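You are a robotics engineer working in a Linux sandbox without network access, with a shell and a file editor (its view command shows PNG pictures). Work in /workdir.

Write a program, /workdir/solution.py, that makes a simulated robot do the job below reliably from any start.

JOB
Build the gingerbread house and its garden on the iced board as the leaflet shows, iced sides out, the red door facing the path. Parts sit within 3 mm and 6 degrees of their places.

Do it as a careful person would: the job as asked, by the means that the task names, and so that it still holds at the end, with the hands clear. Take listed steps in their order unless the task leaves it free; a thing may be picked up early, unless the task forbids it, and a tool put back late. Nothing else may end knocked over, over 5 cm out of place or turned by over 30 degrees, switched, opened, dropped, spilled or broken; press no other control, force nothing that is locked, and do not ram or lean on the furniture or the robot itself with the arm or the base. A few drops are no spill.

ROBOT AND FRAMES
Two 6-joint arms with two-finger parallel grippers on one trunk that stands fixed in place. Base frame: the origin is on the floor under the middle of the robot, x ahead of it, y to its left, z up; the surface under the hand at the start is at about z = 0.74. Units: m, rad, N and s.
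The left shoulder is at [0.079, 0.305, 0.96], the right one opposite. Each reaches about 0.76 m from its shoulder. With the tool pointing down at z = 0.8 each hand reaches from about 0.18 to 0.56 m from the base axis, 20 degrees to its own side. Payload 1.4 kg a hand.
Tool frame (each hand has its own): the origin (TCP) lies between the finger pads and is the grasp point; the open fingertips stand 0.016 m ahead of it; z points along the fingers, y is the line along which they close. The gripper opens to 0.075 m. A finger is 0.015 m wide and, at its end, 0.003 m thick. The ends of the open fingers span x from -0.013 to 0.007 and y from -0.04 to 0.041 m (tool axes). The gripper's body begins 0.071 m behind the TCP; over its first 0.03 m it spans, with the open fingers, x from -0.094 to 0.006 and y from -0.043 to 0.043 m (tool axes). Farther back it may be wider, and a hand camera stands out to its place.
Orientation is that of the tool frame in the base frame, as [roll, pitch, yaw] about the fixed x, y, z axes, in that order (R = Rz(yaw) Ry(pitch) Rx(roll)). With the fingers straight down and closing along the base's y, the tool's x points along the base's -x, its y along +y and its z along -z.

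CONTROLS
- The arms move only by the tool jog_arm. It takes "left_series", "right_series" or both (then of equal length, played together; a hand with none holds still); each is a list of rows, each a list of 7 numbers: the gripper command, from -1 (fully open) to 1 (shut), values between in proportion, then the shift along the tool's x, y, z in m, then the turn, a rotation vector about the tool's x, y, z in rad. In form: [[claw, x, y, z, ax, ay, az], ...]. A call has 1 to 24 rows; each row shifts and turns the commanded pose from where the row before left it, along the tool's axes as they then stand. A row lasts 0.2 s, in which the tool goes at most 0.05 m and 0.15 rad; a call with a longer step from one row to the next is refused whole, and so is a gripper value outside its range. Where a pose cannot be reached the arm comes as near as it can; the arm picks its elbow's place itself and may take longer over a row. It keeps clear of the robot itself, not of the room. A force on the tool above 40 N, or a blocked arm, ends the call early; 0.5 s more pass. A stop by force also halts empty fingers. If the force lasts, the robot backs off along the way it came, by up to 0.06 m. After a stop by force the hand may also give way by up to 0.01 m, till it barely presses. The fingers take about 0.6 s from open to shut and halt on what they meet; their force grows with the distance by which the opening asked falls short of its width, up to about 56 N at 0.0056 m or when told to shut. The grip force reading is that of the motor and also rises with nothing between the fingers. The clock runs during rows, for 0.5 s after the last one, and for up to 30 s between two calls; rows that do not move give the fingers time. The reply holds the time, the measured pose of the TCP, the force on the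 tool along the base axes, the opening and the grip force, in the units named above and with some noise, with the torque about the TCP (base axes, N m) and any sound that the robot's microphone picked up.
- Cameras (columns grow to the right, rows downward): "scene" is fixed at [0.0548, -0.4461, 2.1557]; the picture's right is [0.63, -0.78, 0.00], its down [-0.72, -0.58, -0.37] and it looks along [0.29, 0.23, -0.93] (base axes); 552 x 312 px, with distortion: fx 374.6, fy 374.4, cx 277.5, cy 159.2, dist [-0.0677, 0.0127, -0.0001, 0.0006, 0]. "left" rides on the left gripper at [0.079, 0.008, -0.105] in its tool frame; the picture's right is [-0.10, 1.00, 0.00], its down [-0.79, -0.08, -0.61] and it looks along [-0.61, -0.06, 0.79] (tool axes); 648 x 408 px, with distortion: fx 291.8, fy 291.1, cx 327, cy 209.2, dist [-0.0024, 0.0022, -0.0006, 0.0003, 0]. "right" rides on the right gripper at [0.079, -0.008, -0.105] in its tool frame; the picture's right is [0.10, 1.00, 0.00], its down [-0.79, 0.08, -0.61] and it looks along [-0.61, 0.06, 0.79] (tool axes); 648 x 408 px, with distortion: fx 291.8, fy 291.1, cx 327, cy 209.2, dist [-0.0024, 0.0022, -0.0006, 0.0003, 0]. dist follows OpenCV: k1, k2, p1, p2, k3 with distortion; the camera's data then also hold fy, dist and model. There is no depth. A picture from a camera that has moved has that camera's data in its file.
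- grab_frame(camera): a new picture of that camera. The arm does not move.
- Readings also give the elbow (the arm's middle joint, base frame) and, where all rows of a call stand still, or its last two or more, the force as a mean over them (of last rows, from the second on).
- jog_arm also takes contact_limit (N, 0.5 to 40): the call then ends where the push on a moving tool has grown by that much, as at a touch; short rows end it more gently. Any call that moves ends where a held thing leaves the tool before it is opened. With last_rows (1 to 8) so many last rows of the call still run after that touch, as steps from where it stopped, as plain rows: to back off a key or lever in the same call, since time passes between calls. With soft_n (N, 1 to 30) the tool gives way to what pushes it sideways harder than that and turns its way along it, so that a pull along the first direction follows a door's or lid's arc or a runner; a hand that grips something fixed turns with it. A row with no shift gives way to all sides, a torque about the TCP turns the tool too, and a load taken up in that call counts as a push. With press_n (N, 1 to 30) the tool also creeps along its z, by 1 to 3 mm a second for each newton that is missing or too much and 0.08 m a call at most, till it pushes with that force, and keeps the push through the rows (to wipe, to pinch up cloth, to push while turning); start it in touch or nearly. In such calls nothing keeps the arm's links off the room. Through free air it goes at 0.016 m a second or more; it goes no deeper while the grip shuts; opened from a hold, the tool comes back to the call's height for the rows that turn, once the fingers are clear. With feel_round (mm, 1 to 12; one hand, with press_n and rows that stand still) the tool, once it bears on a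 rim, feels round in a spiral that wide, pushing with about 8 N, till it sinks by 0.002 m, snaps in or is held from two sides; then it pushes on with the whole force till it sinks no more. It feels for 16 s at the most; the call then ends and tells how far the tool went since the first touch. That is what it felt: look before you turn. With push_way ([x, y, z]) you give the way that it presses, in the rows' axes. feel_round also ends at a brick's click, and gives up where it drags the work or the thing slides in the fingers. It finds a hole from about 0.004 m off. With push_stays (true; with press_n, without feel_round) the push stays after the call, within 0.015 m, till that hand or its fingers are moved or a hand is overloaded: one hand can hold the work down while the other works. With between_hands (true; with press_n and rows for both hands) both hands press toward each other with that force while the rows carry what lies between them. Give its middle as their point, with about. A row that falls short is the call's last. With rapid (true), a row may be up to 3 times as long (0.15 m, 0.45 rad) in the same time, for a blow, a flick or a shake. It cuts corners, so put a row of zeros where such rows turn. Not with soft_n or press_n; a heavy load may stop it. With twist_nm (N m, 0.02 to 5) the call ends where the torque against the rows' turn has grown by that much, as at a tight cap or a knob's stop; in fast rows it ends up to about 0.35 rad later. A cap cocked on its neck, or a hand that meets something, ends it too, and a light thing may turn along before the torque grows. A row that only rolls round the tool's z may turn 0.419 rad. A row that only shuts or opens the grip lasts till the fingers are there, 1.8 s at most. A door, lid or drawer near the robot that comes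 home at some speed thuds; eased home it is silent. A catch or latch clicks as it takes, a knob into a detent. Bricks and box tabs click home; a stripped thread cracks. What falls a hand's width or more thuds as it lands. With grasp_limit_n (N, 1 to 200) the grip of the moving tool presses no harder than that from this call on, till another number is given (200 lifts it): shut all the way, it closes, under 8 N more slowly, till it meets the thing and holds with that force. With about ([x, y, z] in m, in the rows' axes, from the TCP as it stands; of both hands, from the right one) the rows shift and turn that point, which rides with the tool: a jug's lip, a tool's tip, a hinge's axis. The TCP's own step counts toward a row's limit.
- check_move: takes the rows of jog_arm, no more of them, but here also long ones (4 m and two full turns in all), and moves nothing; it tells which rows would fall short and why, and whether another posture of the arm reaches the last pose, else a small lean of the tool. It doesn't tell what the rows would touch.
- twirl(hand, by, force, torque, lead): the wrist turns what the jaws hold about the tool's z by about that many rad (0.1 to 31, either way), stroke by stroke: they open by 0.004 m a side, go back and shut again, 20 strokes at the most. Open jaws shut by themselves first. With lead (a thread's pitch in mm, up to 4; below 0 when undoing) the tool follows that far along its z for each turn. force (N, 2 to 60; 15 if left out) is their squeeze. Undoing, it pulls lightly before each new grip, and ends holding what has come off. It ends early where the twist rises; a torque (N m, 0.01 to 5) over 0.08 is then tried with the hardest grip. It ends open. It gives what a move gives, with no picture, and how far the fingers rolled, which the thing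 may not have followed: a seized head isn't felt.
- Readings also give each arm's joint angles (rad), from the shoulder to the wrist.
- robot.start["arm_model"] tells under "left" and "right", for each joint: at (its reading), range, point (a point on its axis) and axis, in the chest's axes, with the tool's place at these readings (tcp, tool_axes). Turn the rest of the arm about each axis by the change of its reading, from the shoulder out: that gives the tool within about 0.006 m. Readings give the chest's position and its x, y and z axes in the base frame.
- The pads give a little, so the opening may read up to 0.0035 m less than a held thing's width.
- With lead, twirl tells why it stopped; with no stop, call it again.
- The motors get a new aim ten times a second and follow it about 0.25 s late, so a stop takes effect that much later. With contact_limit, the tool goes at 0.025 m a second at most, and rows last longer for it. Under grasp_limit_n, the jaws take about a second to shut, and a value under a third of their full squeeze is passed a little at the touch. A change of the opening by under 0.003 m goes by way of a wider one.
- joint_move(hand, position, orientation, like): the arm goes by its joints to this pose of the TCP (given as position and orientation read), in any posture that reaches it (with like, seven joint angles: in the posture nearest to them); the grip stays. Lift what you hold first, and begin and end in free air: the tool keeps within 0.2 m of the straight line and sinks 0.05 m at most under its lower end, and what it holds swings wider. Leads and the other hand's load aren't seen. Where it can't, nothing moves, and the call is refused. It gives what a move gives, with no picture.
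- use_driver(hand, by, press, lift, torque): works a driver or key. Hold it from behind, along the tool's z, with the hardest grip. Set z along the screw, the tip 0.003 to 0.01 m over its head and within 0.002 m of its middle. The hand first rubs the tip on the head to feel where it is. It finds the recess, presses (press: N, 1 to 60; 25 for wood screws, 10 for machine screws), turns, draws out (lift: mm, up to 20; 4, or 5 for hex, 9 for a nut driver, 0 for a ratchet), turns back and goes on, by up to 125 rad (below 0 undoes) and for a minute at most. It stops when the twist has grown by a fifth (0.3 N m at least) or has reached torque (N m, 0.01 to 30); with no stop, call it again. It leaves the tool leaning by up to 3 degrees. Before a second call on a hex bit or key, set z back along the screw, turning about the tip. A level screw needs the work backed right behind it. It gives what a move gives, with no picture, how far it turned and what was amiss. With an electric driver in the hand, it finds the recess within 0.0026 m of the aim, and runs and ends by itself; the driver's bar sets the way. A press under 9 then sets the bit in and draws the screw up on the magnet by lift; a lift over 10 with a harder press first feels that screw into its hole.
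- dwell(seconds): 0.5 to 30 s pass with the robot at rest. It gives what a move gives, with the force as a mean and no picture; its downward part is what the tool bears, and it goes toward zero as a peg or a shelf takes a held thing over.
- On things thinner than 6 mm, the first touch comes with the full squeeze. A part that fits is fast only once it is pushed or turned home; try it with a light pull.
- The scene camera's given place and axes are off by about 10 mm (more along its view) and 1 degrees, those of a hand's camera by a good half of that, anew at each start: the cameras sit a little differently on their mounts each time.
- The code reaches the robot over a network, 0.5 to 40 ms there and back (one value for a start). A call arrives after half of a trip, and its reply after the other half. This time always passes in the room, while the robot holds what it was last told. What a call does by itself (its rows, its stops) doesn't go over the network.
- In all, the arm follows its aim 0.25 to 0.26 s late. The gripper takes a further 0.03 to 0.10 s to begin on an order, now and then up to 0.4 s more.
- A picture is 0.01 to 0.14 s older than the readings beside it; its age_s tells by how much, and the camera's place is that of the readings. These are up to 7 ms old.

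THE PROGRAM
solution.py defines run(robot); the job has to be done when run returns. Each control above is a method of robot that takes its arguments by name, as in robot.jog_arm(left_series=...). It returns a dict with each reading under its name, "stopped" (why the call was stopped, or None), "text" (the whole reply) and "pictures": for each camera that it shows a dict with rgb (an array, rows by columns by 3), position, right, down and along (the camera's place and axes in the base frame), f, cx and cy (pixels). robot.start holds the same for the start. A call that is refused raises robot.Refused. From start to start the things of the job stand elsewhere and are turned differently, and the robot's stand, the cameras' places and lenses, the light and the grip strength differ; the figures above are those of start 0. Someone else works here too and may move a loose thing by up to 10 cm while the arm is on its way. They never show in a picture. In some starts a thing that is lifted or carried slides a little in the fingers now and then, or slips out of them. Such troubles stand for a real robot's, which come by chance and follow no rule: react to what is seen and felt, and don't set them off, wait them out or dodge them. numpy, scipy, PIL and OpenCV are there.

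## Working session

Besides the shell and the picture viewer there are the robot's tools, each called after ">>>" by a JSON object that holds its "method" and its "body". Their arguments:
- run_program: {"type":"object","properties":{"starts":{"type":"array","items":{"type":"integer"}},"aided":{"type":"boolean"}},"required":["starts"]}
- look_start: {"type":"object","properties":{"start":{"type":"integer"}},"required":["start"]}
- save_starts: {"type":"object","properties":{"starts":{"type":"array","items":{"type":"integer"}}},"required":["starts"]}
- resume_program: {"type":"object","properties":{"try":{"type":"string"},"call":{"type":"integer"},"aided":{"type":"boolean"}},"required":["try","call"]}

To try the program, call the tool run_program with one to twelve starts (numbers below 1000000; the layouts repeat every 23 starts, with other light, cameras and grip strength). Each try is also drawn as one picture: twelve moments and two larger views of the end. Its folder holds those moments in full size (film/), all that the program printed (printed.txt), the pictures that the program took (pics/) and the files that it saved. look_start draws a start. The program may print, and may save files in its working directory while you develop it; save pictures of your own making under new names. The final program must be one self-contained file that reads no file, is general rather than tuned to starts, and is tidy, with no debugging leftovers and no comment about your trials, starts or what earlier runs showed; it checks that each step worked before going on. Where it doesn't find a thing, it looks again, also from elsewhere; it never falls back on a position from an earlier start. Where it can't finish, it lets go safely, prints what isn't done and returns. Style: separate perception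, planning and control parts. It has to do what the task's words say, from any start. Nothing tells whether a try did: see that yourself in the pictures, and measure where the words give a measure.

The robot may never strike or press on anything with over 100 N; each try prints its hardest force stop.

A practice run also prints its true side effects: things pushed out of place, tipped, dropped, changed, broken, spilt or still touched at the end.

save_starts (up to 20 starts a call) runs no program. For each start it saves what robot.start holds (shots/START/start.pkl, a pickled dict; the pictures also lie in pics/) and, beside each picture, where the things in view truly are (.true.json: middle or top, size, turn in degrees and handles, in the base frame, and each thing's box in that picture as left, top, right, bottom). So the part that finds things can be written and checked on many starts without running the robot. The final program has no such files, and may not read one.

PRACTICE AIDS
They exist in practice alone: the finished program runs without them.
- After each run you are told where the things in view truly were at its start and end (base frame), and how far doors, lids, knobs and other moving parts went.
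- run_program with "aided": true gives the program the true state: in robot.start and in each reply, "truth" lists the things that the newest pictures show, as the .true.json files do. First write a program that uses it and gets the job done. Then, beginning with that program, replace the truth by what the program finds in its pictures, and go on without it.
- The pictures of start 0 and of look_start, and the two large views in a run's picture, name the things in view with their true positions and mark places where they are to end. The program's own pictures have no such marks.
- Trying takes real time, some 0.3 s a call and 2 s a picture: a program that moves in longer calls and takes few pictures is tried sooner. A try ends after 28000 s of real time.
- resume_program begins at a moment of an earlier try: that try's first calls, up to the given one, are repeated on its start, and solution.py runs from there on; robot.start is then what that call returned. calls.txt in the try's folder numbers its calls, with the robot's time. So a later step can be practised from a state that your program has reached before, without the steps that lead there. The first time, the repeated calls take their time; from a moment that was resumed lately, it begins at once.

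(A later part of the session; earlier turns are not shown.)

```bash
cd /workdir; cat src/50_arm.py src/55_world.py
```

```text
# ============================================================================
# The arms: kinematics, and where they truly are for what they read
# ============================================================================

SIDES = {"left": 1, "right": -1}
JOINT_LOW = np.array([-2.58, -1.535, 0.035, -1.535, 0.035, -2.059])
JOINT_HIGH = np.array([3.019, 2.059, 3.054, 1.535, 3.106, 2.059])
UPPER_ARM, FOREARM, FOREARM_BEND = 0.264, np.hypot(0.245, 0.06), np.arctan2(0.06, 0.245)
FULL_OPENING = 0.075
PALM, FINGERS = palm_shape(), [finger_shape(1), finger_shape(-1)]
LINKS = [hidden_box((-35, -40, -35), (35, 40, 299)), hidden_box((-35, -35, 5), (275, 35, 95)),
         hidden_box((-31, -35, -40), (105, 35, 80))]
WAKE = wake_shape()


def link_frames(joints, side):
    """Frames of upper arm, forearm, wrist and tool, from the arm's foot."""
    q = np.moveaxis(np.asarray(joints, float), -1, 0)
    upper = turns(2, -side * q[0]) @ shift(x=0.02) @ turns(1, q[1])
    fore = upper @ shift(z=UPPER_ARM) @ turns(1, q[2] - np.pi / 2)
    wrist = fore @ shift(0.245, 0, 0.06) @ turns(1, q[3])
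    tool = (wrist @ shift(x=0.074) @ turns(2, side * (q[4] - np.pi / 2)) @ turns(0, -side * q[5])
            @ (shift(0.1663, 0, -0.044) @ turn(y=np.pi / 2)))
    return upper, fore, wrist, tool


def joint_angles(tools, side):
    """Inverse of link_frames; beyond reach the elbow comes out straight."""
    x, z = tools[..., :3, 0], tools[..., :3, 2]
    wrist = tools[..., :3, 3] - 0.1663 * z - 0.044 * x
    swing = np.arctan2(wrist[..., 1], wrist[..., 0])
    cos, sin = np.cos(swing), np.sin(swing)
    x, z = ((cos * v[..., 0] + sin * v[..., 1], cos * v[..., 1] - sin * v[..., 0], v[..., 2])
            for v in (x, z))
    pitch, yaw = np.arctan2(-z[2], z[0]), np.arcsin(np.clip(z[1], -1, 1))
    cos, sin = np.cos(pitch), np.sin(pitch)
    out = np.hypot(wrist[..., 0], wrist[..., 1]) - 0.02 - 0.074 * cos
    up = wrist[..., 2] + 0.074 * sin
    bend = np.arccos(np.clip((out ** 2 + up ** 2 - UPPER_ARM ** 2 - FOREARM ** 2)
                             / (2 * UPPER_ARM * FOREARM), -1, 1))
    shoulder = np.arctan2(out, up) - np.arctan2(FOREARM * np.sin(bend),
                                                UPPER_ARM + FOREARM * np.cos(bend))
    elbow = bend + FOREARM_BEND
    roll = np.arctan2(x[1] * np.cos(yaw) - (cos * x[0] - sin * x[2]) * np.sin(yaw),
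                      -sin * x[0] - cos * x[2])
    return np.stack([-side * swing, shoulder, elbow, pitch - shoulder - elbow + np.pi / 2,
                     np.pi / 2 + side * yaw, -side * roll], axis=-1)


def margin(joints):
    """How far the joints are from their limits and from singular postures, in rad."""
    limits = np.minimum(joints - JOINT_LOW, JOINT_HIGH - joints).min(axis=-1)
    straight = 0.7 * (joints[..., 2] - FOREARM_BEND - 0.25)
    return np.minimum(np.minimum(limits, straight), 1.3 - np.abs(joints[..., 4] - np.pi / 2))


def finger_frames(opening):
    return [shifts(np.multiply.outer(0.5 * opening, (0, side, 0))) for side in (1, -1)]


def finger_boxes(tools, opening):
    return Boxes.join([finger.boxes.at(tools @ local) for finger, local in zip(FINGERS, finger_frames(opening))])


def hand_boxes(tools, opening):
    return Boxes.join([PALM.boxes.at(tools), finger_boxes(tools, opening)])


def read_tool(reading, name):
    rotation = Rotation.from_euler("xyz", reading[name + "_orientation"]).as_matrix()
    return frame(reading[name + "_position"], rotation)


def read_camera(picture):
    axes = np.array([picture["right"], picture["down"], picture["along"]], float).T
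    return frame(picture["position"], orthonormal(axes))


class Flaws:
    """An arm's errors: the place of its foot, its joints' zeros and their backlash."""

    SIGMA = np.r_[[0.006] * 3, [0.02] * 3, 0.01, 0.025, 0.03, 0.04, 0.04, 0.04, [0.002] * 6]

    def __init__(self):
        self.values = np.r_[np.zeros(12), 0.002, np.zeros(5)]

    def move(self, step):
        self.values = self.values + step


class Arm:
    """One arm's readings, and the estimate of its true tool and camera."""

    BACKLASH = 0.003

    def __init__(self, name, start, belief):
        self.name, self.side, self.belief = name, SIDES[name], belief
        self.foot = shift(0.06, 0.3 * self.side, 0.96)
        read = read_tool(start, name)
        self.mount = inverse(read) @ read_camera(start["pictures"][name])
        self.joints = self.read_joints(read)
        self.slack_side = np.zeros(6)
        self.flaws = Flaws()
        self.tool = Body(name + " hand", PALM, local=read)
        self.camera = Body(name + " camera", parent=self.tool, local=self.mount)
        self.fingers = [Body(name + " finger", shape, self.tool) for shape in FINGERS]
        self.links = [Body(name + " link", shape) for shape in LINKS]
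        self.sight = View(start["pictures"][name], self.camera, [])
        self.held = None
        belief.doubt(self.flaws, Flaws.SIGMA)
        belief.doubt(self.camera, (0.003, 0.003, 0.005, 0.007, 0.007, 0.007))
        belief.doubt(self.tool, np.zeros(6))
        self.follow(read, memory=0.0)
        self.take_reading(start)

    def read_joints(self, read):
        return joint_angles(inverse(self.foot) @ read, self.side)

    def read_pose(self, joints):
        return self.foot @ link_frames(joints, self.side)[-1]

    def frames(self, joints, flaws=None):
        """True frames of the links at these joint readings."""
        flaws = self.flaws.values if flaws is None else flaws
        foot = self.foot @ nudge(flaws[:6])
        true = joints + flaws[6:12] - flaws[12:] * self.slack_side
        return [foot @ link for link in link_frames(true, self.side)]

    def solve(self, tools):
        """Joint readings at which the tool is truly at these poses."""
        flaws = self.flaws.values
        true = joint_angles(inverse(self.foot @ nudge(flaws[:6])) @ tools, self.side)
        beyond = true[..., 2:3] <= FOREARM_BEND
        return np.where(beyond, true, true - flaws[6:12] + flaws[12:] * self.slack_side)

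    def sensitivity(self):
        """The modelled tool pose, and how it changes with each flaw."""
        pose = self.frames(self.joints)[-1]
        others = [self.frames(self.joints, self.flaws.values + 1e-5 * e)[-1] for e in np.eye(18)]
        return pose, np.array([offset(pose, other) for other in others]).T / 1e-5

    def follow(self, read, memory=None):
        """Carry the estimate of the true tool over to a new reading."""
        joints = self.read_joints(read)
        change = joints - self.joints
        if memory is None:
            if np.abs(change).max() < 1e-5:
                return
            memory = np.exp(-np.abs(change).max() / 0.3)
        old_pose, old = self.sensitivity()
        self.joints = joints
        self.slack_side = np.clip(self.slack_side + change / self.BACKLASH, -1, 1)
        pose, new = self.sensitivity()
        self.tool.local = pose @ nudge(memory * offset(old_pose, self.tool.local))
        by_joint = new[:, 6:12] * np.minimum(0.5 * np.abs(change), 0.0012)
        noise = by_joint @ by_joint.T + np.diag(
            (1 - memory ** 2) * np.repeat((0.001, 0.003), 3) ** 2 + np.repeat((1e-4, 4e-4), 3) ** 2)
        self.belief.predict(self.tool, [self.flaws, self.tool],
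                            np.c_[new - memory * old, memory * np.eye(6)], noise)

    def take_reading(self, reading):
        self.follow(read_tool(reading, self.name))
        self.opening = reading[self.name + "_grip_width"]
        self.squeeze = reading[self.name + "_finger_force"]
        for finger, local in zip(self.fingers, finger_frames(self.opening)):
            finger.local = local

    def take_picture(self, picture):
        self.follow(read_camera(picture) @ inverse(self.mount))

    def bodies(self):
        for link, pose in zip(self.links, self.frames(self.joints)):
            link.local = pose
        return [self.tool] + self.fingers + self.links

    @contextlib.contextmanager
    def supposed(self, joints):
        """For a while, the arm counts as standing at these joint readings."""
        before = self.joints, self.tool.local
        self.joints, self.tool.local = joints, self.frames(joints)[-1]
        try:
            yield
        finally:
            self.joints, self.tool.local = before

    def link_boxes(self, joints):
        return Boxes.join([link.boxes.at(pose) for link, pose in zip(LINKS, self.frames(joints))])

    def boxes(self, joints=None, opening=None, load=True):
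        """The room that the arm and its load take at these joint readings."""
        joints = self.joints if joints is None else joints
        tools = self.frames(joints)[-1]
        parts = [self.link_boxes(joints), hand_boxes(tools, self.opening if opening is None else opening)]
        if load and self.held:
            parts.append(self.held.shape.boxes.at(tools @ self.held.local))
        return Boxes.join(parts)


# ============================================================================
# The world: what is believed to be where, and how pictures correct it
# ============================================================================

FACING = turn(z=-90 * DEG)
FURNITURE = Boxes(np.array([shift(0.6, 0, TABLE_Z - 0.2), shift(0.0, 0, 0.775), shift(0, 0, 1.3)]),
                  np.array([(0.7, 1.2, 0.2), (0.15, 0.42, 0.11), (0.06, 0.06, 0.5)]))
ON_TABLE = np.array([0.05, 0.05, 0.0007, 0.002, 0.002, 0.12])
SEATED = np.array([0.0007, 0.0004, 0.0006, 0.012, 0.006, 0.008])
IN_HAND = np.array([0.002, 0.0008, 0.002, 0.025, 0.04, 0.025])    # in the tool's axes
CREEP = np.array([0.0006, 0.00015, 0.0006, 0.005, 0.02, 0.005])
SLIDE = np.array([0.009, 0.0005, 0.009, 0.02, 0.25, 0.02])
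ROLL = np.array([0, 0, 0, 0.4, 0, 0])
STRAY = np.array([0.005, 0.005, 0.005, 0.1, 0.1, 0.1])
TURNINGS = nudges(np.c_[np.zeros((700, 3)), Rotation.random(700, random_state=1).as_rotvec()])
UNSEEN = Boxes(shift(0.55, 0, 0.78)[None], np.array([(0.3, 0.75, 0.1)]))  # where things not yet found may be


class World:
    def __init__(self, start):
        self.belief = Belief()
        self.arms = [Arm(name, start, self.belief) for name in SIDES]
        self.overhead = Body("scene camera", local=read_camera(start["pictures"]["scene"]))
        self.belief.doubt(self.overhead, (0.008, 0.008, 0.015, 0.015, 0.015, 0.015))
        self.board = Body("board", board_shape(), local=shift(0.5, 0, BOARD_Z) @ FACING)
        self.leaflet = Body("leaflet", leaflet_shape(),
                            local=shift(0.7, 0, TABLE_Z) @ FACING @ turn(x=-27 * DEG))
        self.racks = [Body(name, rack_shape(name), local=shift(0.5, 0, RACK_Z) @ FACING) for name in RACKS]
        self.pieces = [Body(kind, SHAPES[kind], rack, seat)
                       for rack in self.racks for kind, seat in RACKS[rack.name]]
        self.homes = {piece: Place(piece.parent, piece.name, piece.name, piece.local) for piece in self.pieces}
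        self.places = leaflet_steps(self.board)
        self.unknown = [self.board, self.leaflet] + self.racks
        for piece in self.pieces:
            self.belief.doubt(piece, SEATED)

    def other(self, arm):
        return self.arms[arm is self.arms[0]]

    def on(self, support):
        """A thing and the pieces that it carries."""
        return [support] + [piece for piece in self.pieces if piece.parent is support]

    def things(self):
        return [body for body in [self.board, self.leaflet] + self.racks + self.pieces
                if not any(body.rides_on(missing) for missing in self.unknown)]

    def bodies(self):
        return self.things() + [body for arm in self.arms for body in arm.bodies()]

    def obstacles(self, without=()):
        """All that stands on the table."""
        held = [arm.held for arm in self.arms]
        boxes = [body.shape.boxes.at(body.pose) for body in self.things()
                 if body not in held and body not in without]
        return Boxes.join([FURNITURE] + boxes + [UNSEEN] * any(
            body in self.unknown for body in [self.board] + self.racks))

    def around(self, arm):
        return Boxes.join([self.obstacles(), self.other(arm).boxes()])

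    def jostle(self, piece, sigma, pivot=None):
        """A piece has been handled: it is known only this well, and the round one may have rolled."""
        self.belief.doubt(piece, sigma, pivot)
        if piece.name == "stick":
            self.belief.loosen(piece, ROLL)

    def claim(self, piece):
        """Note the place, if any, that a piece has been found in."""
        for place in self.places + [self.homes[piece]]:
            if place.piece in (None, piece) and place.bears(piece):
                piece.attach(place.support)
                place.piece = piece
            elif place.piece is piece:
                place.piece = None

    def lose(self, piece):
        piece.attach(None)
        if piece not in self.unknown:
            self.unknown.append(piece)
        for place in self.places:
            if place.piece is piece:
                place.piece = None


class Eyes:
    """Takes pictures and fits the world to them."""

    def __init__(self, robot, world):
        self.robot, self.world, self.belief = robot, world, world.belief

    def view(self, arm=None):
        name = arm.name if arm else "scene"
        picture = self.robot.grab_frame(camera=name)["pictures"][name]
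        if arm:
            arm.take_picture(picture)
        return View(picture, arm.camera if arm else self.world.overhead, self.world.bodies())

    def fit(self, views, wanted, stages):
        return Fit(self.belief, [view.but(bodies=self.world.bodies()) for view in views], wanted, stages)

    def match(self, views, wanted, judged, stages, share=0.5, edges=25):
        """Fit the wanted bodies; adopt the result if the judged ones agree with the views."""
        fit = self.fit(views, wanted, stages)
        count, found = fit.agreement(judged)
        if count >= edges and found >= share:
            fit.accept()
            return True
        return False

    def surprises(self, views, piece):
        return [Surprise(view.but(bodies=self.world.bodies()), piece) for view in views]

    def choose(self, views, piece, others, guesses, sigma, pivot, beat, share):
        """Adopt the best of the fits that start from these poses of a piece, if it is good."""
        home, covariance, merits = piece.local, self.belief.covariance.copy(), []

        def suppose(pose):
            piece.put(pose)
            self.world.jostle(piece, sigma, pivot)

        for pose in guesses:
            suppose(pose)
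            merits.append(self.fit(views, [piece] + others, NORMAL).merit([piece]))
        if max(merits) > beat:
            suppose(guesses[np.argmax(merits)])
            if self.match(views, [piece] + others, [piece], NORMAL, share):
                return True
        piece.local, self.belief.covariance = home, covariance
        return False

    def track(self, views, piece, others, stages):
        """Measure a held piece, which may have slid, along with other bodies; tell whether it was made out."""
        tool = piece.parent
        self.belief.loosen(piece, CREEP, tool.pose)
        plain = self.fit(views, [piece] + others, stages)
        count, found = plain.agreement([piece])
        if found < (0.78 if stages is NORMAL else 0.6):
            slides = nudges(SLIDE * np.random.default_rng(0).standard_normal((2000, 6)))
            guesses = hunt(self.surprises(views, piece), piece.shape,
                           tool.pose @ slides @ piece.local, tool.pose, SLIDE / 4)
            if self.choose(views, piece, others, guesses, IN_HAND, tool.pose,
                           max(plain.merit([piece]), 0) + 0.12 * count + 8, 0.65):
                return True
        if found > 0.3 or others and plain.agreement(others)[1] > 0.6:
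            plain.accept()
        return count >= 25 and found >= 0.5

    def review(self, views):
        """Measure all that is built; returns how well each piece in sight agrees with the views."""
        built = self.world.on(self.world.board)
        for piece in built[1:]:
            self.belief.loosen(piece, SEATED)
        fit = self.fit(views, built, NORMAL)
        count, found = fit.agreement(built[:1])
        if count < 80 or found < 0.5:
            return {}
        fit.accept()
        agreements = {piece: fit.agreement([piece]) for piece in built[1:]}
        return {piece: found for piece, (count, found) in agreements.items() if count >= 50}

    def calibrate(self, arm, view):
        """Where the hand's camera sits, from the fingers that it sees."""
        return self.match([view], arm.fingers, arm.fingers, NORMAL)

    def find(self, view, body, share=0.45):
        """Search the table for the board, the leaflet or a rack."""
        world, home = self.world, body.local
        if body not in world.unknown:
            world.unknown.append(body)
        members = world.on(body)
        body.local = frame(home[:3, 3], rot((0, 0, -np.pi / 2 - heading(home))) @ home[:3, :3])
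        ground = Ground(view.but(bodies=world.bodies()), 0.005)
        radius = 0.36 if body is world.leaflet else 0.22
        world.unknown.remove(body)
        for likeness, pose in ground.candidates(body, members, radius, np.arange(-60, 61, 7.5) * DEG):
            body.local = pose
            self.belief.doubt(body, (0.05, 0.05, 0.02, 0.05, 0.1, 0.1) if body is world.leaflet else ON_TABLE)
            if likeness > 0.4 and self.match([view], members, members, ROUGH, share, 80):
                return True
        body.local = home
        world.unknown.append(body)
        return False

    def find_stray(self, views, piece):
        """Search the views for a piece that lies or leans somewhere."""
        world, shape, rng = self.world, piece.shape, np.random.default_rng(0)
        surprises = self.surprises(views, piece)
        flat = np.concatenate([turns(2, np.arange(0, 360, 10) * DEG) @ turn(x=k * 90 * DEG) for k in (-1, 1)])
        eye, home = views[0].camera.pose[:3, 3], world.homes[piece]
        likely = [piece.pose, home.support.pose @ home.pose]
        world.unknown.remove(piece)
        for spot in surprises[0].blobs(shape):
            upward = (eye - spot) / (eye - spot)[2]
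            lying_ = spot + 0.004 * upward + rng.normal(0, (0.012, 0.012, 0.003), (50, 1, 3))
            leaning = spot + rng.uniform(0, 0.05, (8, 700, 1)) * upward + rng.normal(0, 0.01, (8, 700, 3))
            guesses = [pose for middles, turnings in ((lying_, flat), (leaning, TURNINGS)) for pose in hunt(
                surprises, shape, (shifts(middles) @ turnings @ shifts(-shape.middle)).reshape(-1, 4, 4),
                shifts(spot), STRAY * 1.5)]
            if self.choose(views, piece, [], guesses + likely, STRAY, None, 15, 0.5):
                world.claim(piece)
                return True
        world.unknown.append(piece)
        return False
```

```bash
cd /workdir; cat src/60_plan.py src/62_paths.py
```

```text
# ============================================================================
# Planning: grasps, handovers, paths and points of view
# ============================================================================

STAND_OFF = 0.045     # a grasp is approached from this far back along the fingers
SPARE = 0.014         # by this much the fingers open wider than what they take
LEEWAY = 0.007        # and by this much when they let go
LIFT = 0.025          # a piece is drawn this far out of its rack
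MEETING_POINTS = [(0.36, 0, 0.93), (0.3, 0, 0.96), (0.4, 0, 1.0), (0.35, 0.1, 0.97), (0.35, -0.1, 0.97)]
GRACE = 0.002         # a plan keeps this much room in reserve for the grasp to turn out differently
HOVER = 0.006         # the gap over its place at which a piece is lined up


class Grasps:
    """Tool poses in a piece's frame, with the widths gripped and a cost for each."""

    def __init__(self, poses, widths, costs):
        self.poses, self.widths, self.costs = map(np.asarray, (poses, widths, costs))
        self.openings = np.minimum(self.widths + SPARE, FULL_OPENING)

    def __getitem__(self, index):
        return Grasps(self.poses[index], self.widths[index], self.costs[index])

    def __len__(self):
        return len(self.costs)

    def plus(self, costs):
        return Grasps(self.poses, self.widths, self.costs + costs)

    def likeness(self, pose):
        apart = (self.poses - pose)[:, :3, 1:] / (1, 0.4, 0.02)
        return np.exp(-np.sum(apart ** 2, axis=(1, 2)))

    def best(self, count):
        """The cheapest ones, thinned out so that they differ."""
        rank, chosen = self.costs.copy(), []
        while len(chosen) < count and np.isfinite(rank).any():
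            chosen.append(rank.argmin())
            rank += self.likeness(self.poses[chosen[-1]])
            rank[chosen[-1]] = np.inf
        return self[np.array(chosen, int)]


def present_grasp(arm):
    return Grasps([inverse(arm.held.local)], [arm.width], [0.0])


def both_ways(tip, closing, along, width, cost):
    """The two tool poses that put the fingertips at a point, given in millimetres."""
    return [(frame((tip - 14.5 * along) * MM, np.c_[np.cross(y, along), y, along]), width * MM, cost)
            for y in (closing, -closing)]


def pinches(shape):
    """Grasps on a biscuit's two faces, from every side."""
    mask = np.zeros((500, 500), np.uint8)
    cv2.fillPoly(mask, [np.rint(loop + 250).astype(np.int32) for loop in shape.loops], 1)
    z, x = np.argwhere(mask).mean(axis=0) - 250
    middle, grasps = np.array([x, 0, z]), []

    def inside(points):
        return mask[tuple(np.rint(points[..., [2, 0]].T + 250).astype(int))]

    for angle, aside in itertools.product(np.arange(0, 360, 15) * DEG, range(-63, 64, 7)):
        along = np.array([np.sin(angle), 0, -np.cos(angle)])
        side = np.cross((0, 1, 0), along)
        line = middle + aside * side + np.outer(np.arange(-90, 90), along)
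        hits = inside(line)
        for depth in (9.5, 15, 22, 30) if hits.any() else ():
            tip = line[hits.argmax()] + depth * along
            pad = tip + np.array([a * side - b * along for a in range(-6, 7, 2) for b in range(1, 20, 2)])
            cover, after_slide = inside(pad).mean(), inside(pad + (0, 0, 15)).mean()
            if cover > 0.35 and inside(tip - 2 * along):
                cost = (5 * (1 - cover) ** 2 + 4 * (1 - after_slide) ** 4
                        + (norm(tip - 8 * along - middle) / 60) ** 2)
                grasps += both_ways(tip, np.array([0.0, 1, 0]), along, THICK, cost)
    return grasps


def clasps(centre, closing, width, cost, depths=(3, 10)):
    """Grasps across a piece at one spot, from all round the line of closing."""
    closing = np.array(closing, float) / norm(closing)
    first = np.cross(closing, (0, 1, 0) if abs(closing[1]) < 0.99 else (1, 0, 0))
    grasps = []
    for angle, depth in itertools.product(np.arange(0, 360, 15) * DEG, depths):
        along = rot(angle * closing) @ first / norm(first)
        grasps += both_ways(centre + depth * along, closing, along, width, cost + 2.5 / depth)
    return grasps


def grasp_set(kind):
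    shape, level, upright = SHAPES[kind], (1, 0, 0), (0, 0, 1)
    grasps = pinches(shape) if shape.loops else []
    if "gable" in kind:
        grasps += clasps((0, 0, 90.5), level, 67, 1.5) + clasps((0, 0, -5.5), level, 50, 2.5)
    elif kind == "wall":
        for x in (-20, 0, 20):
            grasps += clasps((x, 0, 29), upright, 58, 2)
    elif kind == "fence":
        grasps += clasps((0, 0, 14), level, 60, 1.2)
    elif "tree" in kind:
        grasps += clasps((0, 0, -5.5), level, 16, 2)
        grasps += clasps(*(((0, 0, 29.5), level, 40) if "tall" in kind else ((0, 0, 21.8), level, 31.6)), 2.5)
    elif kind == "cane":
        for z, angle in itertools.product((12, 26, 40), np.arange(0, 180, 22.5) * DEG):
            grasps += clasps((0, 0, z), (np.sin(angle), np.cos(angle), 0), 7.7, 0.5, (9,))
        grasps += clasps((6, 0, 58), (0, 1, 0), 7.7, 0, (12,))
    elif kind == "stick":
        for x, angle in itertools.product((-36, -18, 0, 18, 36), np.arange(0, 180, 15) * DEG):
            grasps += clasps((x, 0, 0), (0, np.cos(angle), np.sin(angle)), 10.8, (x / 36) ** 2, (3, 5.5))
    grasps = Grasps(*zip(*grasps))
    return grasps[hand_boxes(grasps.poses, grasps.openings).gap(shape.boxes) > 0.0015]


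def penalty(value, least, ample):
    """A cost that is small for an ample value, and grows without bound towards the least."""
    return np.where(value > least, ((ample - least) / np.maximum(value - least, 1e-9)) ** 1.5 / 4, np.inf)


def posture_cost(arm, tools, grace=0.0):
    return penalty(margin(arm.solve(tools)) + 10 * grace, 0.0, 0.2)


def station_cost(arm, piece, grasps, spare, rise, obstacles, grace=0.0):
    """The cost of taking or leaving a piece at a pose, by each grasp."""
    tools = piece @ grasps.poses
    stops = np.stack([tools, tools @ shift(z=-STAND_OFF), shifts(rise) @ tools, tools])
    costs = posture_cost(arm, stops, grace).max(axis=0)
    able = np.flatnonzero(costs < 20)
    costs[costs >= 20] = np.inf
    if len(able):
        openings = np.minimum(np.add.outer((spare, spare, 0, 0), grasps.widths[able]), FULL_OPENING)
        gaps = arm.boxes(arm.solve(stops[:, able]), openings, load=False).gap(obstacles, 0.015)
        costs[able] += penalty(gaps.min(axis=0) + grace, 0.0, 0.006)
    return costs


def meeting_cost(first, second, grace=0.0):
    """For each pair of grasps, the cost of two hands holding one piece by them."""
    def room(tools, openings):
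        return Boxes.join([hand_boxes(tools, openings), WAKE.boxes.at(tools)])

    costs = np.empty((len(first), len(second)))
    for i, (pose, opening) in enumerate(zip(first.poses, first.openings)):
        gaps = room(inverse(pose) @ second.poses, second.openings).gap(room(np.eye(4), opening), 0.025)
        costs[i] = penalty(gaps + grace, 0.003, 0.016)
    return costs


class Route:
    """How a piece gets to its place: the hands in turn, each with its grasp."""

    def __init__(self, piece, cost, holds):
        self.piece, self.cost, self.holds = piece, cost, holds


class Planner:
    HANDOVER = 4.0

    def __init__(self, world):
        self.world = world
        self.grasps = {kind: grasp_set(kind) for kind in SHAPES}

    def shun(self, piece, grasp):
        """Make grasps like one that failed less likely to be chosen."""
        grasps = self.grasps[piece.name]
        self.grasps[piece.name] = grasps.plus(2 * grasps.likeness(grasp.poses))

    def way_out(self, piece):
        """The shift that frees a piece from where it is."""
        for place in self.world.places:
            if piece.name == place.kind and norm(place.miss(piece)) < 0.015:
                return self.world.board.pose[:3, :3] @ place.way * max(place.depth + HOVER, LIFT)
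        return np.array([0, 0, LIFT])

    def takes(self, arm, piece, rise, grace=0.0):
        """The piece's grasps, with the cost of taking it from where it is."""
        grasps, obstacles = self.grasps[piece.name], self.world.obstacles([piece])
        return grasps.plus(station_cost(arm, piece.pose, grasps, SPARE, rise, obstacles, grace))

    def leaves(self, arm, place, grasps, grace=0.0):
        """For each grasp, the cost of putting a piece in its place, and the pose it then has."""
        support, obstacles = place.support.pose, self.world.obstacles()
        rise = support[:3, :3] @ place.way * (place.depth + HOVER)
        poses = place.poses()
        costs = np.array([station_cost(arm, support @ pose, grasps, LEEWAY, rise, obstacles, grace)
                          for pose in poses])
        return costs.min(axis=0), poses[costs.argmin(axis=0)]

    def meeting_poses(self, piece, middle):
        """Poses of the piece in the free air before the board."""
        return shifts(middle) @ TURNINGS @ shifts(-piece.shape.middle)

    def handover_costs(self, piece, giver, given, taken):
        """For each pair of grasps, the cost of passing the piece from one to the other."""
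        poses = self.meeting_poses(piece, (0.36, 0, 0.93))[:, None]
        giving = posture_cost(giver, poses @ given.poses).astype(np.float32)
        taking = posture_cost(self.world.other(giver), poses @ taken.poses).astype(np.float32)
        postures = np.array([(column[:, None] + taking).min(axis=0) for column in giving.T])
        return self.HANDOVER + postures + meeting_cost(given, taken)

    def passing_cost(self, giver, given, grasp):
        """The cost of the other hand's coming to this grasp, with the giver standing as it does."""
        tools = giver.tool.pose @ inverse(given.poses[0]) @ grasp.poses @ np.array([np.eye(4), shift(z=-STAND_OFF)])
        return (meeting_cost(given, grasp[None], GRACE)[0, 0]
                + posture_cost(self.world.other(giver), tools, GRACE).max())

    def route(self, piece, place, starts):
        """The cheapest route from any of the first holds, given as arms with their grasps."""
        grasps = self.grasps[piece.name]
        routes = [Route(piece, np.inf, [])]
        for arm, first in starts:
            first = first[np.isfinite(first.costs)]
            if len(first):
                costs = first.costs + self.leaves(arm, place, first, GRACE if arm.held else 0.0)[0]
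                routes.append(Route(piece, costs.min(), [(arm, first[costs.argmin()])]))
        if min(route.cost for route in routes) > self.HANDOVER + 3:
            lasts = {arm: grasps.plus(self.leaves(arm, place, grasps)[0]).best(60) for arm in self.world.arms}
            for count in (1, 2):
                if min(route.cost for route in routes) > count * (self.HANDOVER + 2) + 1:
                    routes += [self.relay(piece, arm, [first.best(60)] + [grasps.best(120)] * (count - 1)
                                          + [lasts[self.world.other(arm) if count == 1 else arm]])
                               for arm, first in starts]
        return min(routes, key=lambda route: route.cost)

    def relay(self, piece, arm, stages):
        """The cheapest chain of grasps, one from each stage, with the hands taking turns."""
        if not all(map(len, stages)):
            return Route(piece, np.inf, [])
        costs, chains = stages[0].costs, [[(arm, grasp)] for grasp in stages[0]]
        for given, taken in zip(stages, stages[1:]):
            totals = costs[:, None] + self.handover_costs(piece, arm, given, taken) + taken.costs
            arm, costs = self.world.other(arm), totals.min(axis=0)
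            chains = [chains[i] + [(arm, grasp)] for i, grasp in zip(totals.argmin(axis=0), taken)]
        return Route(piece, costs.min(), chains[costs.argmin()])

    def meeting(self, giver, grasp):
        """The giver's postures for passing its piece on to this grasp, best first."""
        piece, taker = giver.held, self.world.other(giver)
        poses = np.concatenate([self.meeting_poses(piece, middle) for middle in MEETING_POINTS])
        giving, taking = poses @ inverse(piece.local), poses @ grasp.poses
        back = shift(z=-STAND_OFF)
        stops = [(giver, giving), (giver, giving @ back), (taker, taking), (taker, taking @ back)]
        costs = sum(posture_cost(arm, tools) for arm, tools in stops)
        costs += 0.1 * sum(np.abs(arm.solve(tools) - REST).sum(axis=1) for arm, tools in stops[::2])
        obstacles, choices = self.world.obstacles(), []
        for index in np.argsort(costs)[:40]:
            if np.isfinite(costs[index]):
                gives, takes = giver.solve(giving[index]), taker.solve(taking[index])
                room = min(arm.boxes(arm.solve(tools[index])).gap(obstacles) for arm, tools in stops)
                apart = min(giver.link_boxes(gives).gap(taker.boxes(takes)),
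                            taker.link_boxes(takes).gap(giver.boxes(gives)))
                choices.append((costs[index] + penalty(min(room, apart), 0.015, 0.03), index))
        return [giver.solve(giving[index]) for cost, index in sorted(choices) if np.isfinite(cost)]


class Stuck(Exception):
    """A step did not work out."""


REST = np.array([-0.25, -0.3, 1.5, 1.45, np.pi / 2, -0.25])
HAND_SPOTS = np.array([(0, 0, 0.03, 1), (0.09, 0, -0.11, 1), (-0.09, 0, -0.08, 1)])


def detours(arm, joints):
    """Postures near the given one, from which the hand has more room."""
    tool = arm.frames(joints)[-1]
    inward = (arm.foot - tool)[:3, 3] * (1, 1, 0)
    up, back, inward = np.array([0, 0, 1.0]), -tool[:3, 2], inward / norm(inward)
    steps = [0.04 * up, 0.04 * back, 0.09 * up, 0.09 * back, 0.06 * up + 0.03 * inward,
             0.13 * up + 0.07 * inward, 0.06 * up + 0.1 * inward, 0.07 * (up + back), 0.15 * up]
    postures = arm.solve(shifts(np.array(steps)) @ tool)
    return list(postures[margin(postures) > -0.05])


def look_out(world, arm, tool, support):
    """A posture over a tool pose, high enough to miss these things even if they were moved."""
    top = max(apply(body.pose, body.shape.corners)[:, 2].max() for body in world.on(support))
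    layer = Boxes(shift(0.5, 0, top - 0.2)[None], np.array([(0.6, 1.0, 0.2)]))
    joints = arm.solve(tool)
    postures = np.array([joints] + detours(arm, joints))
    moved = np.linalg.norm(arm.frames(postures)[-1][:, :3, 3] - tool[:3, 3], axis=1)
    merit = (np.minimum(arm.boxes(postures).gap(layer), 0.012) - 0.05 * moved
             + np.minimum(arm.boxes(postures).gap(world.obstacles()), 0.015)
             + 0.1 * np.minimum(margin(postures), 0.05))
    return postures[merit.argmax()]


def joint_line(a, b, step):
    return np.linspace(a, b, int(np.abs(b - a).max() / step) + 2)


def find_path(world, arm, goal):
    """Postures to pass on the way to the goal, with as little time near things as can be; or None."""
    obstacles, ends = world.around(arm), np.array([arm.joints, goal])
    end_gaps, end_points = arm.boxes(ends).gap(obstacles), arm.frames(ends)[-1][:, :3, 3]
    leaving, arriving = ([tuple(posture) for posture in [end] + detours(arm, end)] for end in ends)
    halfways = [REST, (ends[0] + REST) / 2, (goal + REST) / 2] + [np.r_[end[0], REST[1:5], goal[5]] for end in ends]

    @functools.lru_cache(maxsize=None)
    def risk(a, b):
        line = joint_line(np.array(a), np.array(b), 0.035)
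        gaps, tools = arm.boxes(line).gap(obstacles), arm.frames(line)[-1]
        travelled = np.linalg.norm(tools[:, None, :3, 3] - end_points, axis=2)
        if np.any(gaps < np.minimum((end_gaps - 0.3 * np.abs(end_gaps) + 0.05 * travelled).min(axis=1), 0.008)):
            return np.inf
        steps = np.linalg.norm(np.diff(tools[:, :3] @ HAND_SPOTS.T, axis=0), axis=1).max(axis=1)
        danger = np.exp(-np.maximum(gaps, 0) / 0.008) - np.exp(-5)
        return 60 * steps @ (danger[1:] + danger[:-1])

    trails = []
    for first, last, halfway in itertools.product(leaving, arriving, [None] + halfways):
        trail = [first, last] if halfway is None else [first, tuple(halfway), last]
        length = np.abs(np.diff([leaving[0]] + trail + [arriving[0]], axis=0)).max(axis=1)
        trails.append((risk(leaving[0], first) + risk(last, arriving[0]) + np.sum(length + 0.1 * (length > 0)), trail))
    least, best = np.inf, None
    for cost, trail in sorted(trails):
        if cost + 0.2 >= least:
            break
        for a, b in zip(trail, trail[1:]):
            cost += risk(a, b) if cost < least else 0
        if cost < least:
            least, best = cost, [np.array(posture) for posture in trail + [arriving[0]]]
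    return best


def looking_at(arm, point, distances, off_centre):
    """Tool poses from which the hand's camera sees a point past the fingers."""
    draws = np.random.default_rng(0).uniform(-1, 1, (6, 4000))
    azimuth, height, below, aside, roll = (np.array([0, 39, 11, 0, 0])[:, None] + draws[:5] * np.array(
        [180, 31, 0.5 * off_centre, off_centre, 60])[:, None]) * DEG
    distance = np.interp(draws[5], (-1, 1), distances)
    level = frame(rotation=[[0, 0, 1], [1, 0, 0], [0, 1, 0]])
    cameras = (shifts(point) @ turns(2, azimuth) @ turns(1, height) @ level
               @ shifts(np.outer(distance, (0, 0, -1))) @ turns(2, roll) @ turns(0, -below) @ turns(1, aside))
    return cameras @ inverse(arm.camera.local)


def overviews(world, arm, spot, distance, count=3):
    """Easy postures, high over the table, from which the hand sees a spot from different sides."""
    tools = looking_at(arm, spot, (distance, distance + 0.09), 8)
    postures = arm.solve(tools)
    eyes = (tools @ arm.camera.local)[:, :3, 3]
    rank = (0.3 * np.abs(postures - REST).sum(axis=1) - np.minimum(margin(postures), 0.4)
            + 3 * np.linalg.norm(eyes - spot, axis=1))
    rank[(tools[:, 2, 3] < 0.92) | (margin(postures) < 0.05)] = np.inf
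    able = np.flatnonzero(np.isfinite(rank))
    if len(able):
        rank[able[arm.boxes(postures[able]).gap(world.obstacles()) < 0.02]] = np.inf
    chosen = []
    while len(chosen) < count and np.isfinite(rank).any():
        chosen.append(rank.argmin())
        rank[np.linalg.norm(eyes - eyes[chosen[-1]], axis=1) < 0.12] = np.inf
    return list(postures[chosen])


def sharpness(world, arm, piece, reference):
    """What the arm's picture would tell of the piece's pose relative to the reference bodies."""
    edges = Edges(arm.sight.but(bodies=world.bodies()), [piece] + reference, 2)
    spreads = [np.linalg.inv(4 * edges.information(bodies, piece.pose) + np.diag(np.repeat(sigma, 3) ** -2.0))
               for bodies, sigma in (([piece], (0.01, 0.1)), (reference, (0.002, 0.005)))]
    return np.linalg.inv(spreads[0] + spreads[1] * bool(reference))


def viewpoint(world, arm, piece, reference, spots, keep_out, known, avoid):
    """Postures from which the arm sees where the given spots of a piece are, best first."""
    point = apply(piece.pose, spots.mean(axis=0))
    postures = np.r_[arm.joints[None], arm.solve(looking_at(arm, point, (0.16, 0.36), 22))]
    postures = postures[margin(postures) > 0.1]
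    gaps = np.minimum(arm.boxes(postures).gap(world.obstacles()), arm.boxes(postures).gap(keep_out) - 0.01)
    postures = postures[gaps > 0.02]
    eyes = (arm.frames(postures)[-1] @ arm.camera.local)[:, :3, 3]
    effort = 0.1 * np.abs(postures - arm.joints).max(axis=1) + 0.1 / margin(postures)
    effort[np.all(postures == arm.joints, axis=1)] = 0
    for eye in avoid:
        effort += 5 * (np.linalg.norm(eyes - eye, axis=1) < 0.07)
    levers = np.vstack([np.c_[np.eye(3), np.cross(np.eye(3), spot).T] for spot in spots])

    def blur(information):
        return np.sqrt(np.trace(levers @ np.linalg.inv(information) @ levers.T) / len(spots))

    rank, choices = effort + 4 * np.linalg.norm(eyes - point, axis=1), []
    for _ in range(min(36, len(postures))):
        index = rank.argmin()
        with arm.supposed(postures[index]):
            remaining = blur(known + sharpness(world, arm, piece, reference))
        if remaining < 0.85 * blur(known):
            choices.append((remaining * (1 + 0.4 * effort[index]), index))
        rank += 1.2 * np.exp(-np.sum((eyes - eyes[index]) ** 2, axis=1) / 0.05 ** 2)
    return [postures[index] for _, index in sorted(choices)]


def opening_to_leave(world, arm):
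    """The opening at which the fingers are drawn back with the most room to all sides."""
    obstacles = world.around(arm)
    openings = np.minimum(arm.width + np.array([LEEWAY, 0.01, 0.014, 0.018, 0.024, 0.03]), FULL_OPENING)
    tools = arm.tool.pose @ shifts(np.outer(np.linspace(0, STAND_OFF, 6), (0, 0, -1)))
    gaps = [finger_boxes(tools, opening).gap(obstacles, 0.012) for opening in openings]
    return openings[np.argmax(np.min(gaps, axis=1) + 0.3 * np.mean(gaps, axis=1))]
```

```bash
cd /workdir; cat src/70_motion.py
```

```text
# ============================================================================
# Control: moving soft arms with friction in their joints
# ============================================================================

FRICTION = np.array([0.005, 0.014, 0.009, 0.0095, 0.008, 0.007])  # lag of each joint, rad
HOLDING = 1.6  # the least squeeze, in N, at which the fingers count as holding something
FIRM = 4.4     # and the squeeze that is enough to carry a piece


def in_rows(start, goals):
    """Poses that lead through the goals in steps short enough for a row."""
    poses = [start]
    for goal in goals:
        step = offset(poses[-1], goal)
        poses += list(between(poses[-1], goal, int(max(norm(step[:3]) / 0.045, norm(step[3:]) / 0.14)) + 1))
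    return poses[1:]


class Drive:
    """Moves one arm. Joints lag their command by their friction, which it makes up for."""

    def __init__(self, robot, world, arm):
        self.robot, self.world, self.arm = robot, world, arm
        self.command = arm.read_pose(arm.joints)
        self.grip = float(1 - 2 * min(arm.opening / FULL_OPENING, 1))
        self.droop = np.zeros(6)

    def send(self, postures, grip=None):
        """Command the postures, one a row, and then a row in which only the grip may change."""
        grip = self.grip if grip is None else grip
        poses = in_rows(self.command, self.arm.read_pose(postures))
        poses.append(poses[-1])
        while poses:
            poses = self.play(poses[:24], grip) + poses[24:]

    def play(self, poses, grip):
        """One call; returns the poses that remain if a merely light hold has ended it early."""
        rows = [[self.grip] + offset(a, b).tolist() for a, b in zip([self.command] + poses, poses)]
        rows[-1][0] = self.grip = grip
        reply = self.robot.jog_arm(**{self.arm.name + "_series": rows})
        for arm in self.world.arms:
            arm.take_reading(reply)
        self.command = self.arm.read_pose(self.arm.joints) if reply["stopped"] else poses[-1]
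        if any(arm.held and arm.squeeze < HOLDING for arm in self.world.arms):
            raise Stuck("a piece has slipped out of the fingers")
        if not reply["stopped"]:
            return []
        if "held thing" not in reply["stopped"]:
            raise Stuck("the %s arm was stopped: %s" % (self.arm.name, reply["stopped"]))
        nearest = np.argmin([norm(offset(self.command, pose) * np.repeat((1, 0.2), 3)) for pose in poses])
        return in_rows(self.command, poses[nearest:])

    def regain(self):
        """A stop takes the command back to where the arm is, if the arm was pushed aside."""
        if np.abs(self.lag()).max() > 0.05:
            self.command = self.arm.read_pose(self.arm.joints)

    def lag(self):
        return self.arm.read_joints(self.command) - self.arm.joints - self.droop

    def learn(self, change):
        """After a free move, what lag is not friction is droop; a stretched arm lags for other reasons."""
        moved = (np.abs(change) > 0.012) & (self.arm.joints[2] > 0.7)
        self.droop += 0.25 * moved * np.clip(self.lag() - FRICTION * np.sign(change), -0.012, 0.012)

    def leg(self, a, b, obstacles):
        """Postures for the rows from a to b: slow near things, and towards both ends."""
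        line = joint_line(a, b, 0.02)
        done = np.abs(line - a).max(axis=1)
        pace = np.minimum(np.interp(self.arm.boxes(line).gap(obstacles), (0.005, 0.035), (0.025, 0.09)),
                          0.025 + 0.7 * np.minimum(done, done[-1] - done))
        rows = np.r_[0, np.cumsum(2 * np.diff(done) / (pace[1:] + pace[:-1]))]
        shares = np.interp(np.linspace(0, rows[-1], int(rows[-1]) + 2)[1:], rows, np.linspace(0, 1, len(line)))
        return a + np.outer(shares, b - a) + self.droop + FRICTION * np.clip((b - a) / 0.003, -1, 1)

    def travel(self, path):
        """Go through postures in the free air."""
        obstacles = self.world.around(self.arm)
        legs = [(a, b) for a, b in zip([self.arm.joints] + path, path) if np.abs(b - a).max() > 0.002]
        if legs:
            self.send(np.concatenate([self.leg(a, b, obstacles) for a, b in legs]))
            self.learn(legs[-1][1] - legs[-1][0])

    def glide(self, *goals, pace=0.012, free=True):
        """Move the true tool straight through poses nearby, by the pace in each row."""
        arm, poses, ways = self.arm, [self.arm.tool.pose], []
        for goal in goals:
            step = offset(poses[-1], goal)
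            count = int(max(norm(step[:3]), 0.2 * norm(step[3:])) / pace) + 1
            poses += list(between(poses[-1], goal, count))
            ways += [count] * count
        changes = arm.solve(np.array(poses))
        ways = np.clip(np.diff(changes, axis=0) * np.array(ways)[:, None] / 0.0015, -1, 1)
        backlash = arm.flaws.values[12:] * np.abs(ways) * (np.sign(ways) - arm.slack_side)
        line = arm.joints + self.droop + changes[1:] - changes[0] + backlash + FRICTION * ways
        before = arm.joints
        self.send(np.r_[[arm.joints + self.droop + 0.8 * FRICTION * ways[0]], line])
        if free and len(goals) == 1:
            self.learn(arm.joints - before)

    def settle(self, goal, spots, tolerance, tries=4):
        """Glide until spots on the tool are where the goal puts them; returns by how much they miss."""
        for _ in range(tries):
            if misfit(self.arm.tool.pose, goal, spots) < tolerance:
                break
            self.glide(goal)
        return misfit(self.arm.tool.pose, goal, spots)

    def jaws(self, width):
        """The jaws shake the joints loose, so the arm is first relieved of what it still lags."""
        self.send([self.arm.joints + 0.5 * self.droop], float(np.clip(1 - 2 * width / FULL_OPENING, -1, 1)))

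    def prepare(self, width):
        """The jaws step by whole millimetres from where they stand, so they start from shut."""
        self.jaws(0.0)
        self.jaws(width)

    def pinch(self, width):
        """Biscuits shatter under the full squeeze: ask for just a little less than the width."""
        first = int(round(width / MM - 0.6))
        for aim in range(first, first - 4, -1) if first >= 10 else [first // 2 * 2]:
            self.jaws((aim + 0.4) * MM)
            if self.arm.squeeze > FIRM:
                return True
        return self.arm.squeeze > HOLDING
```

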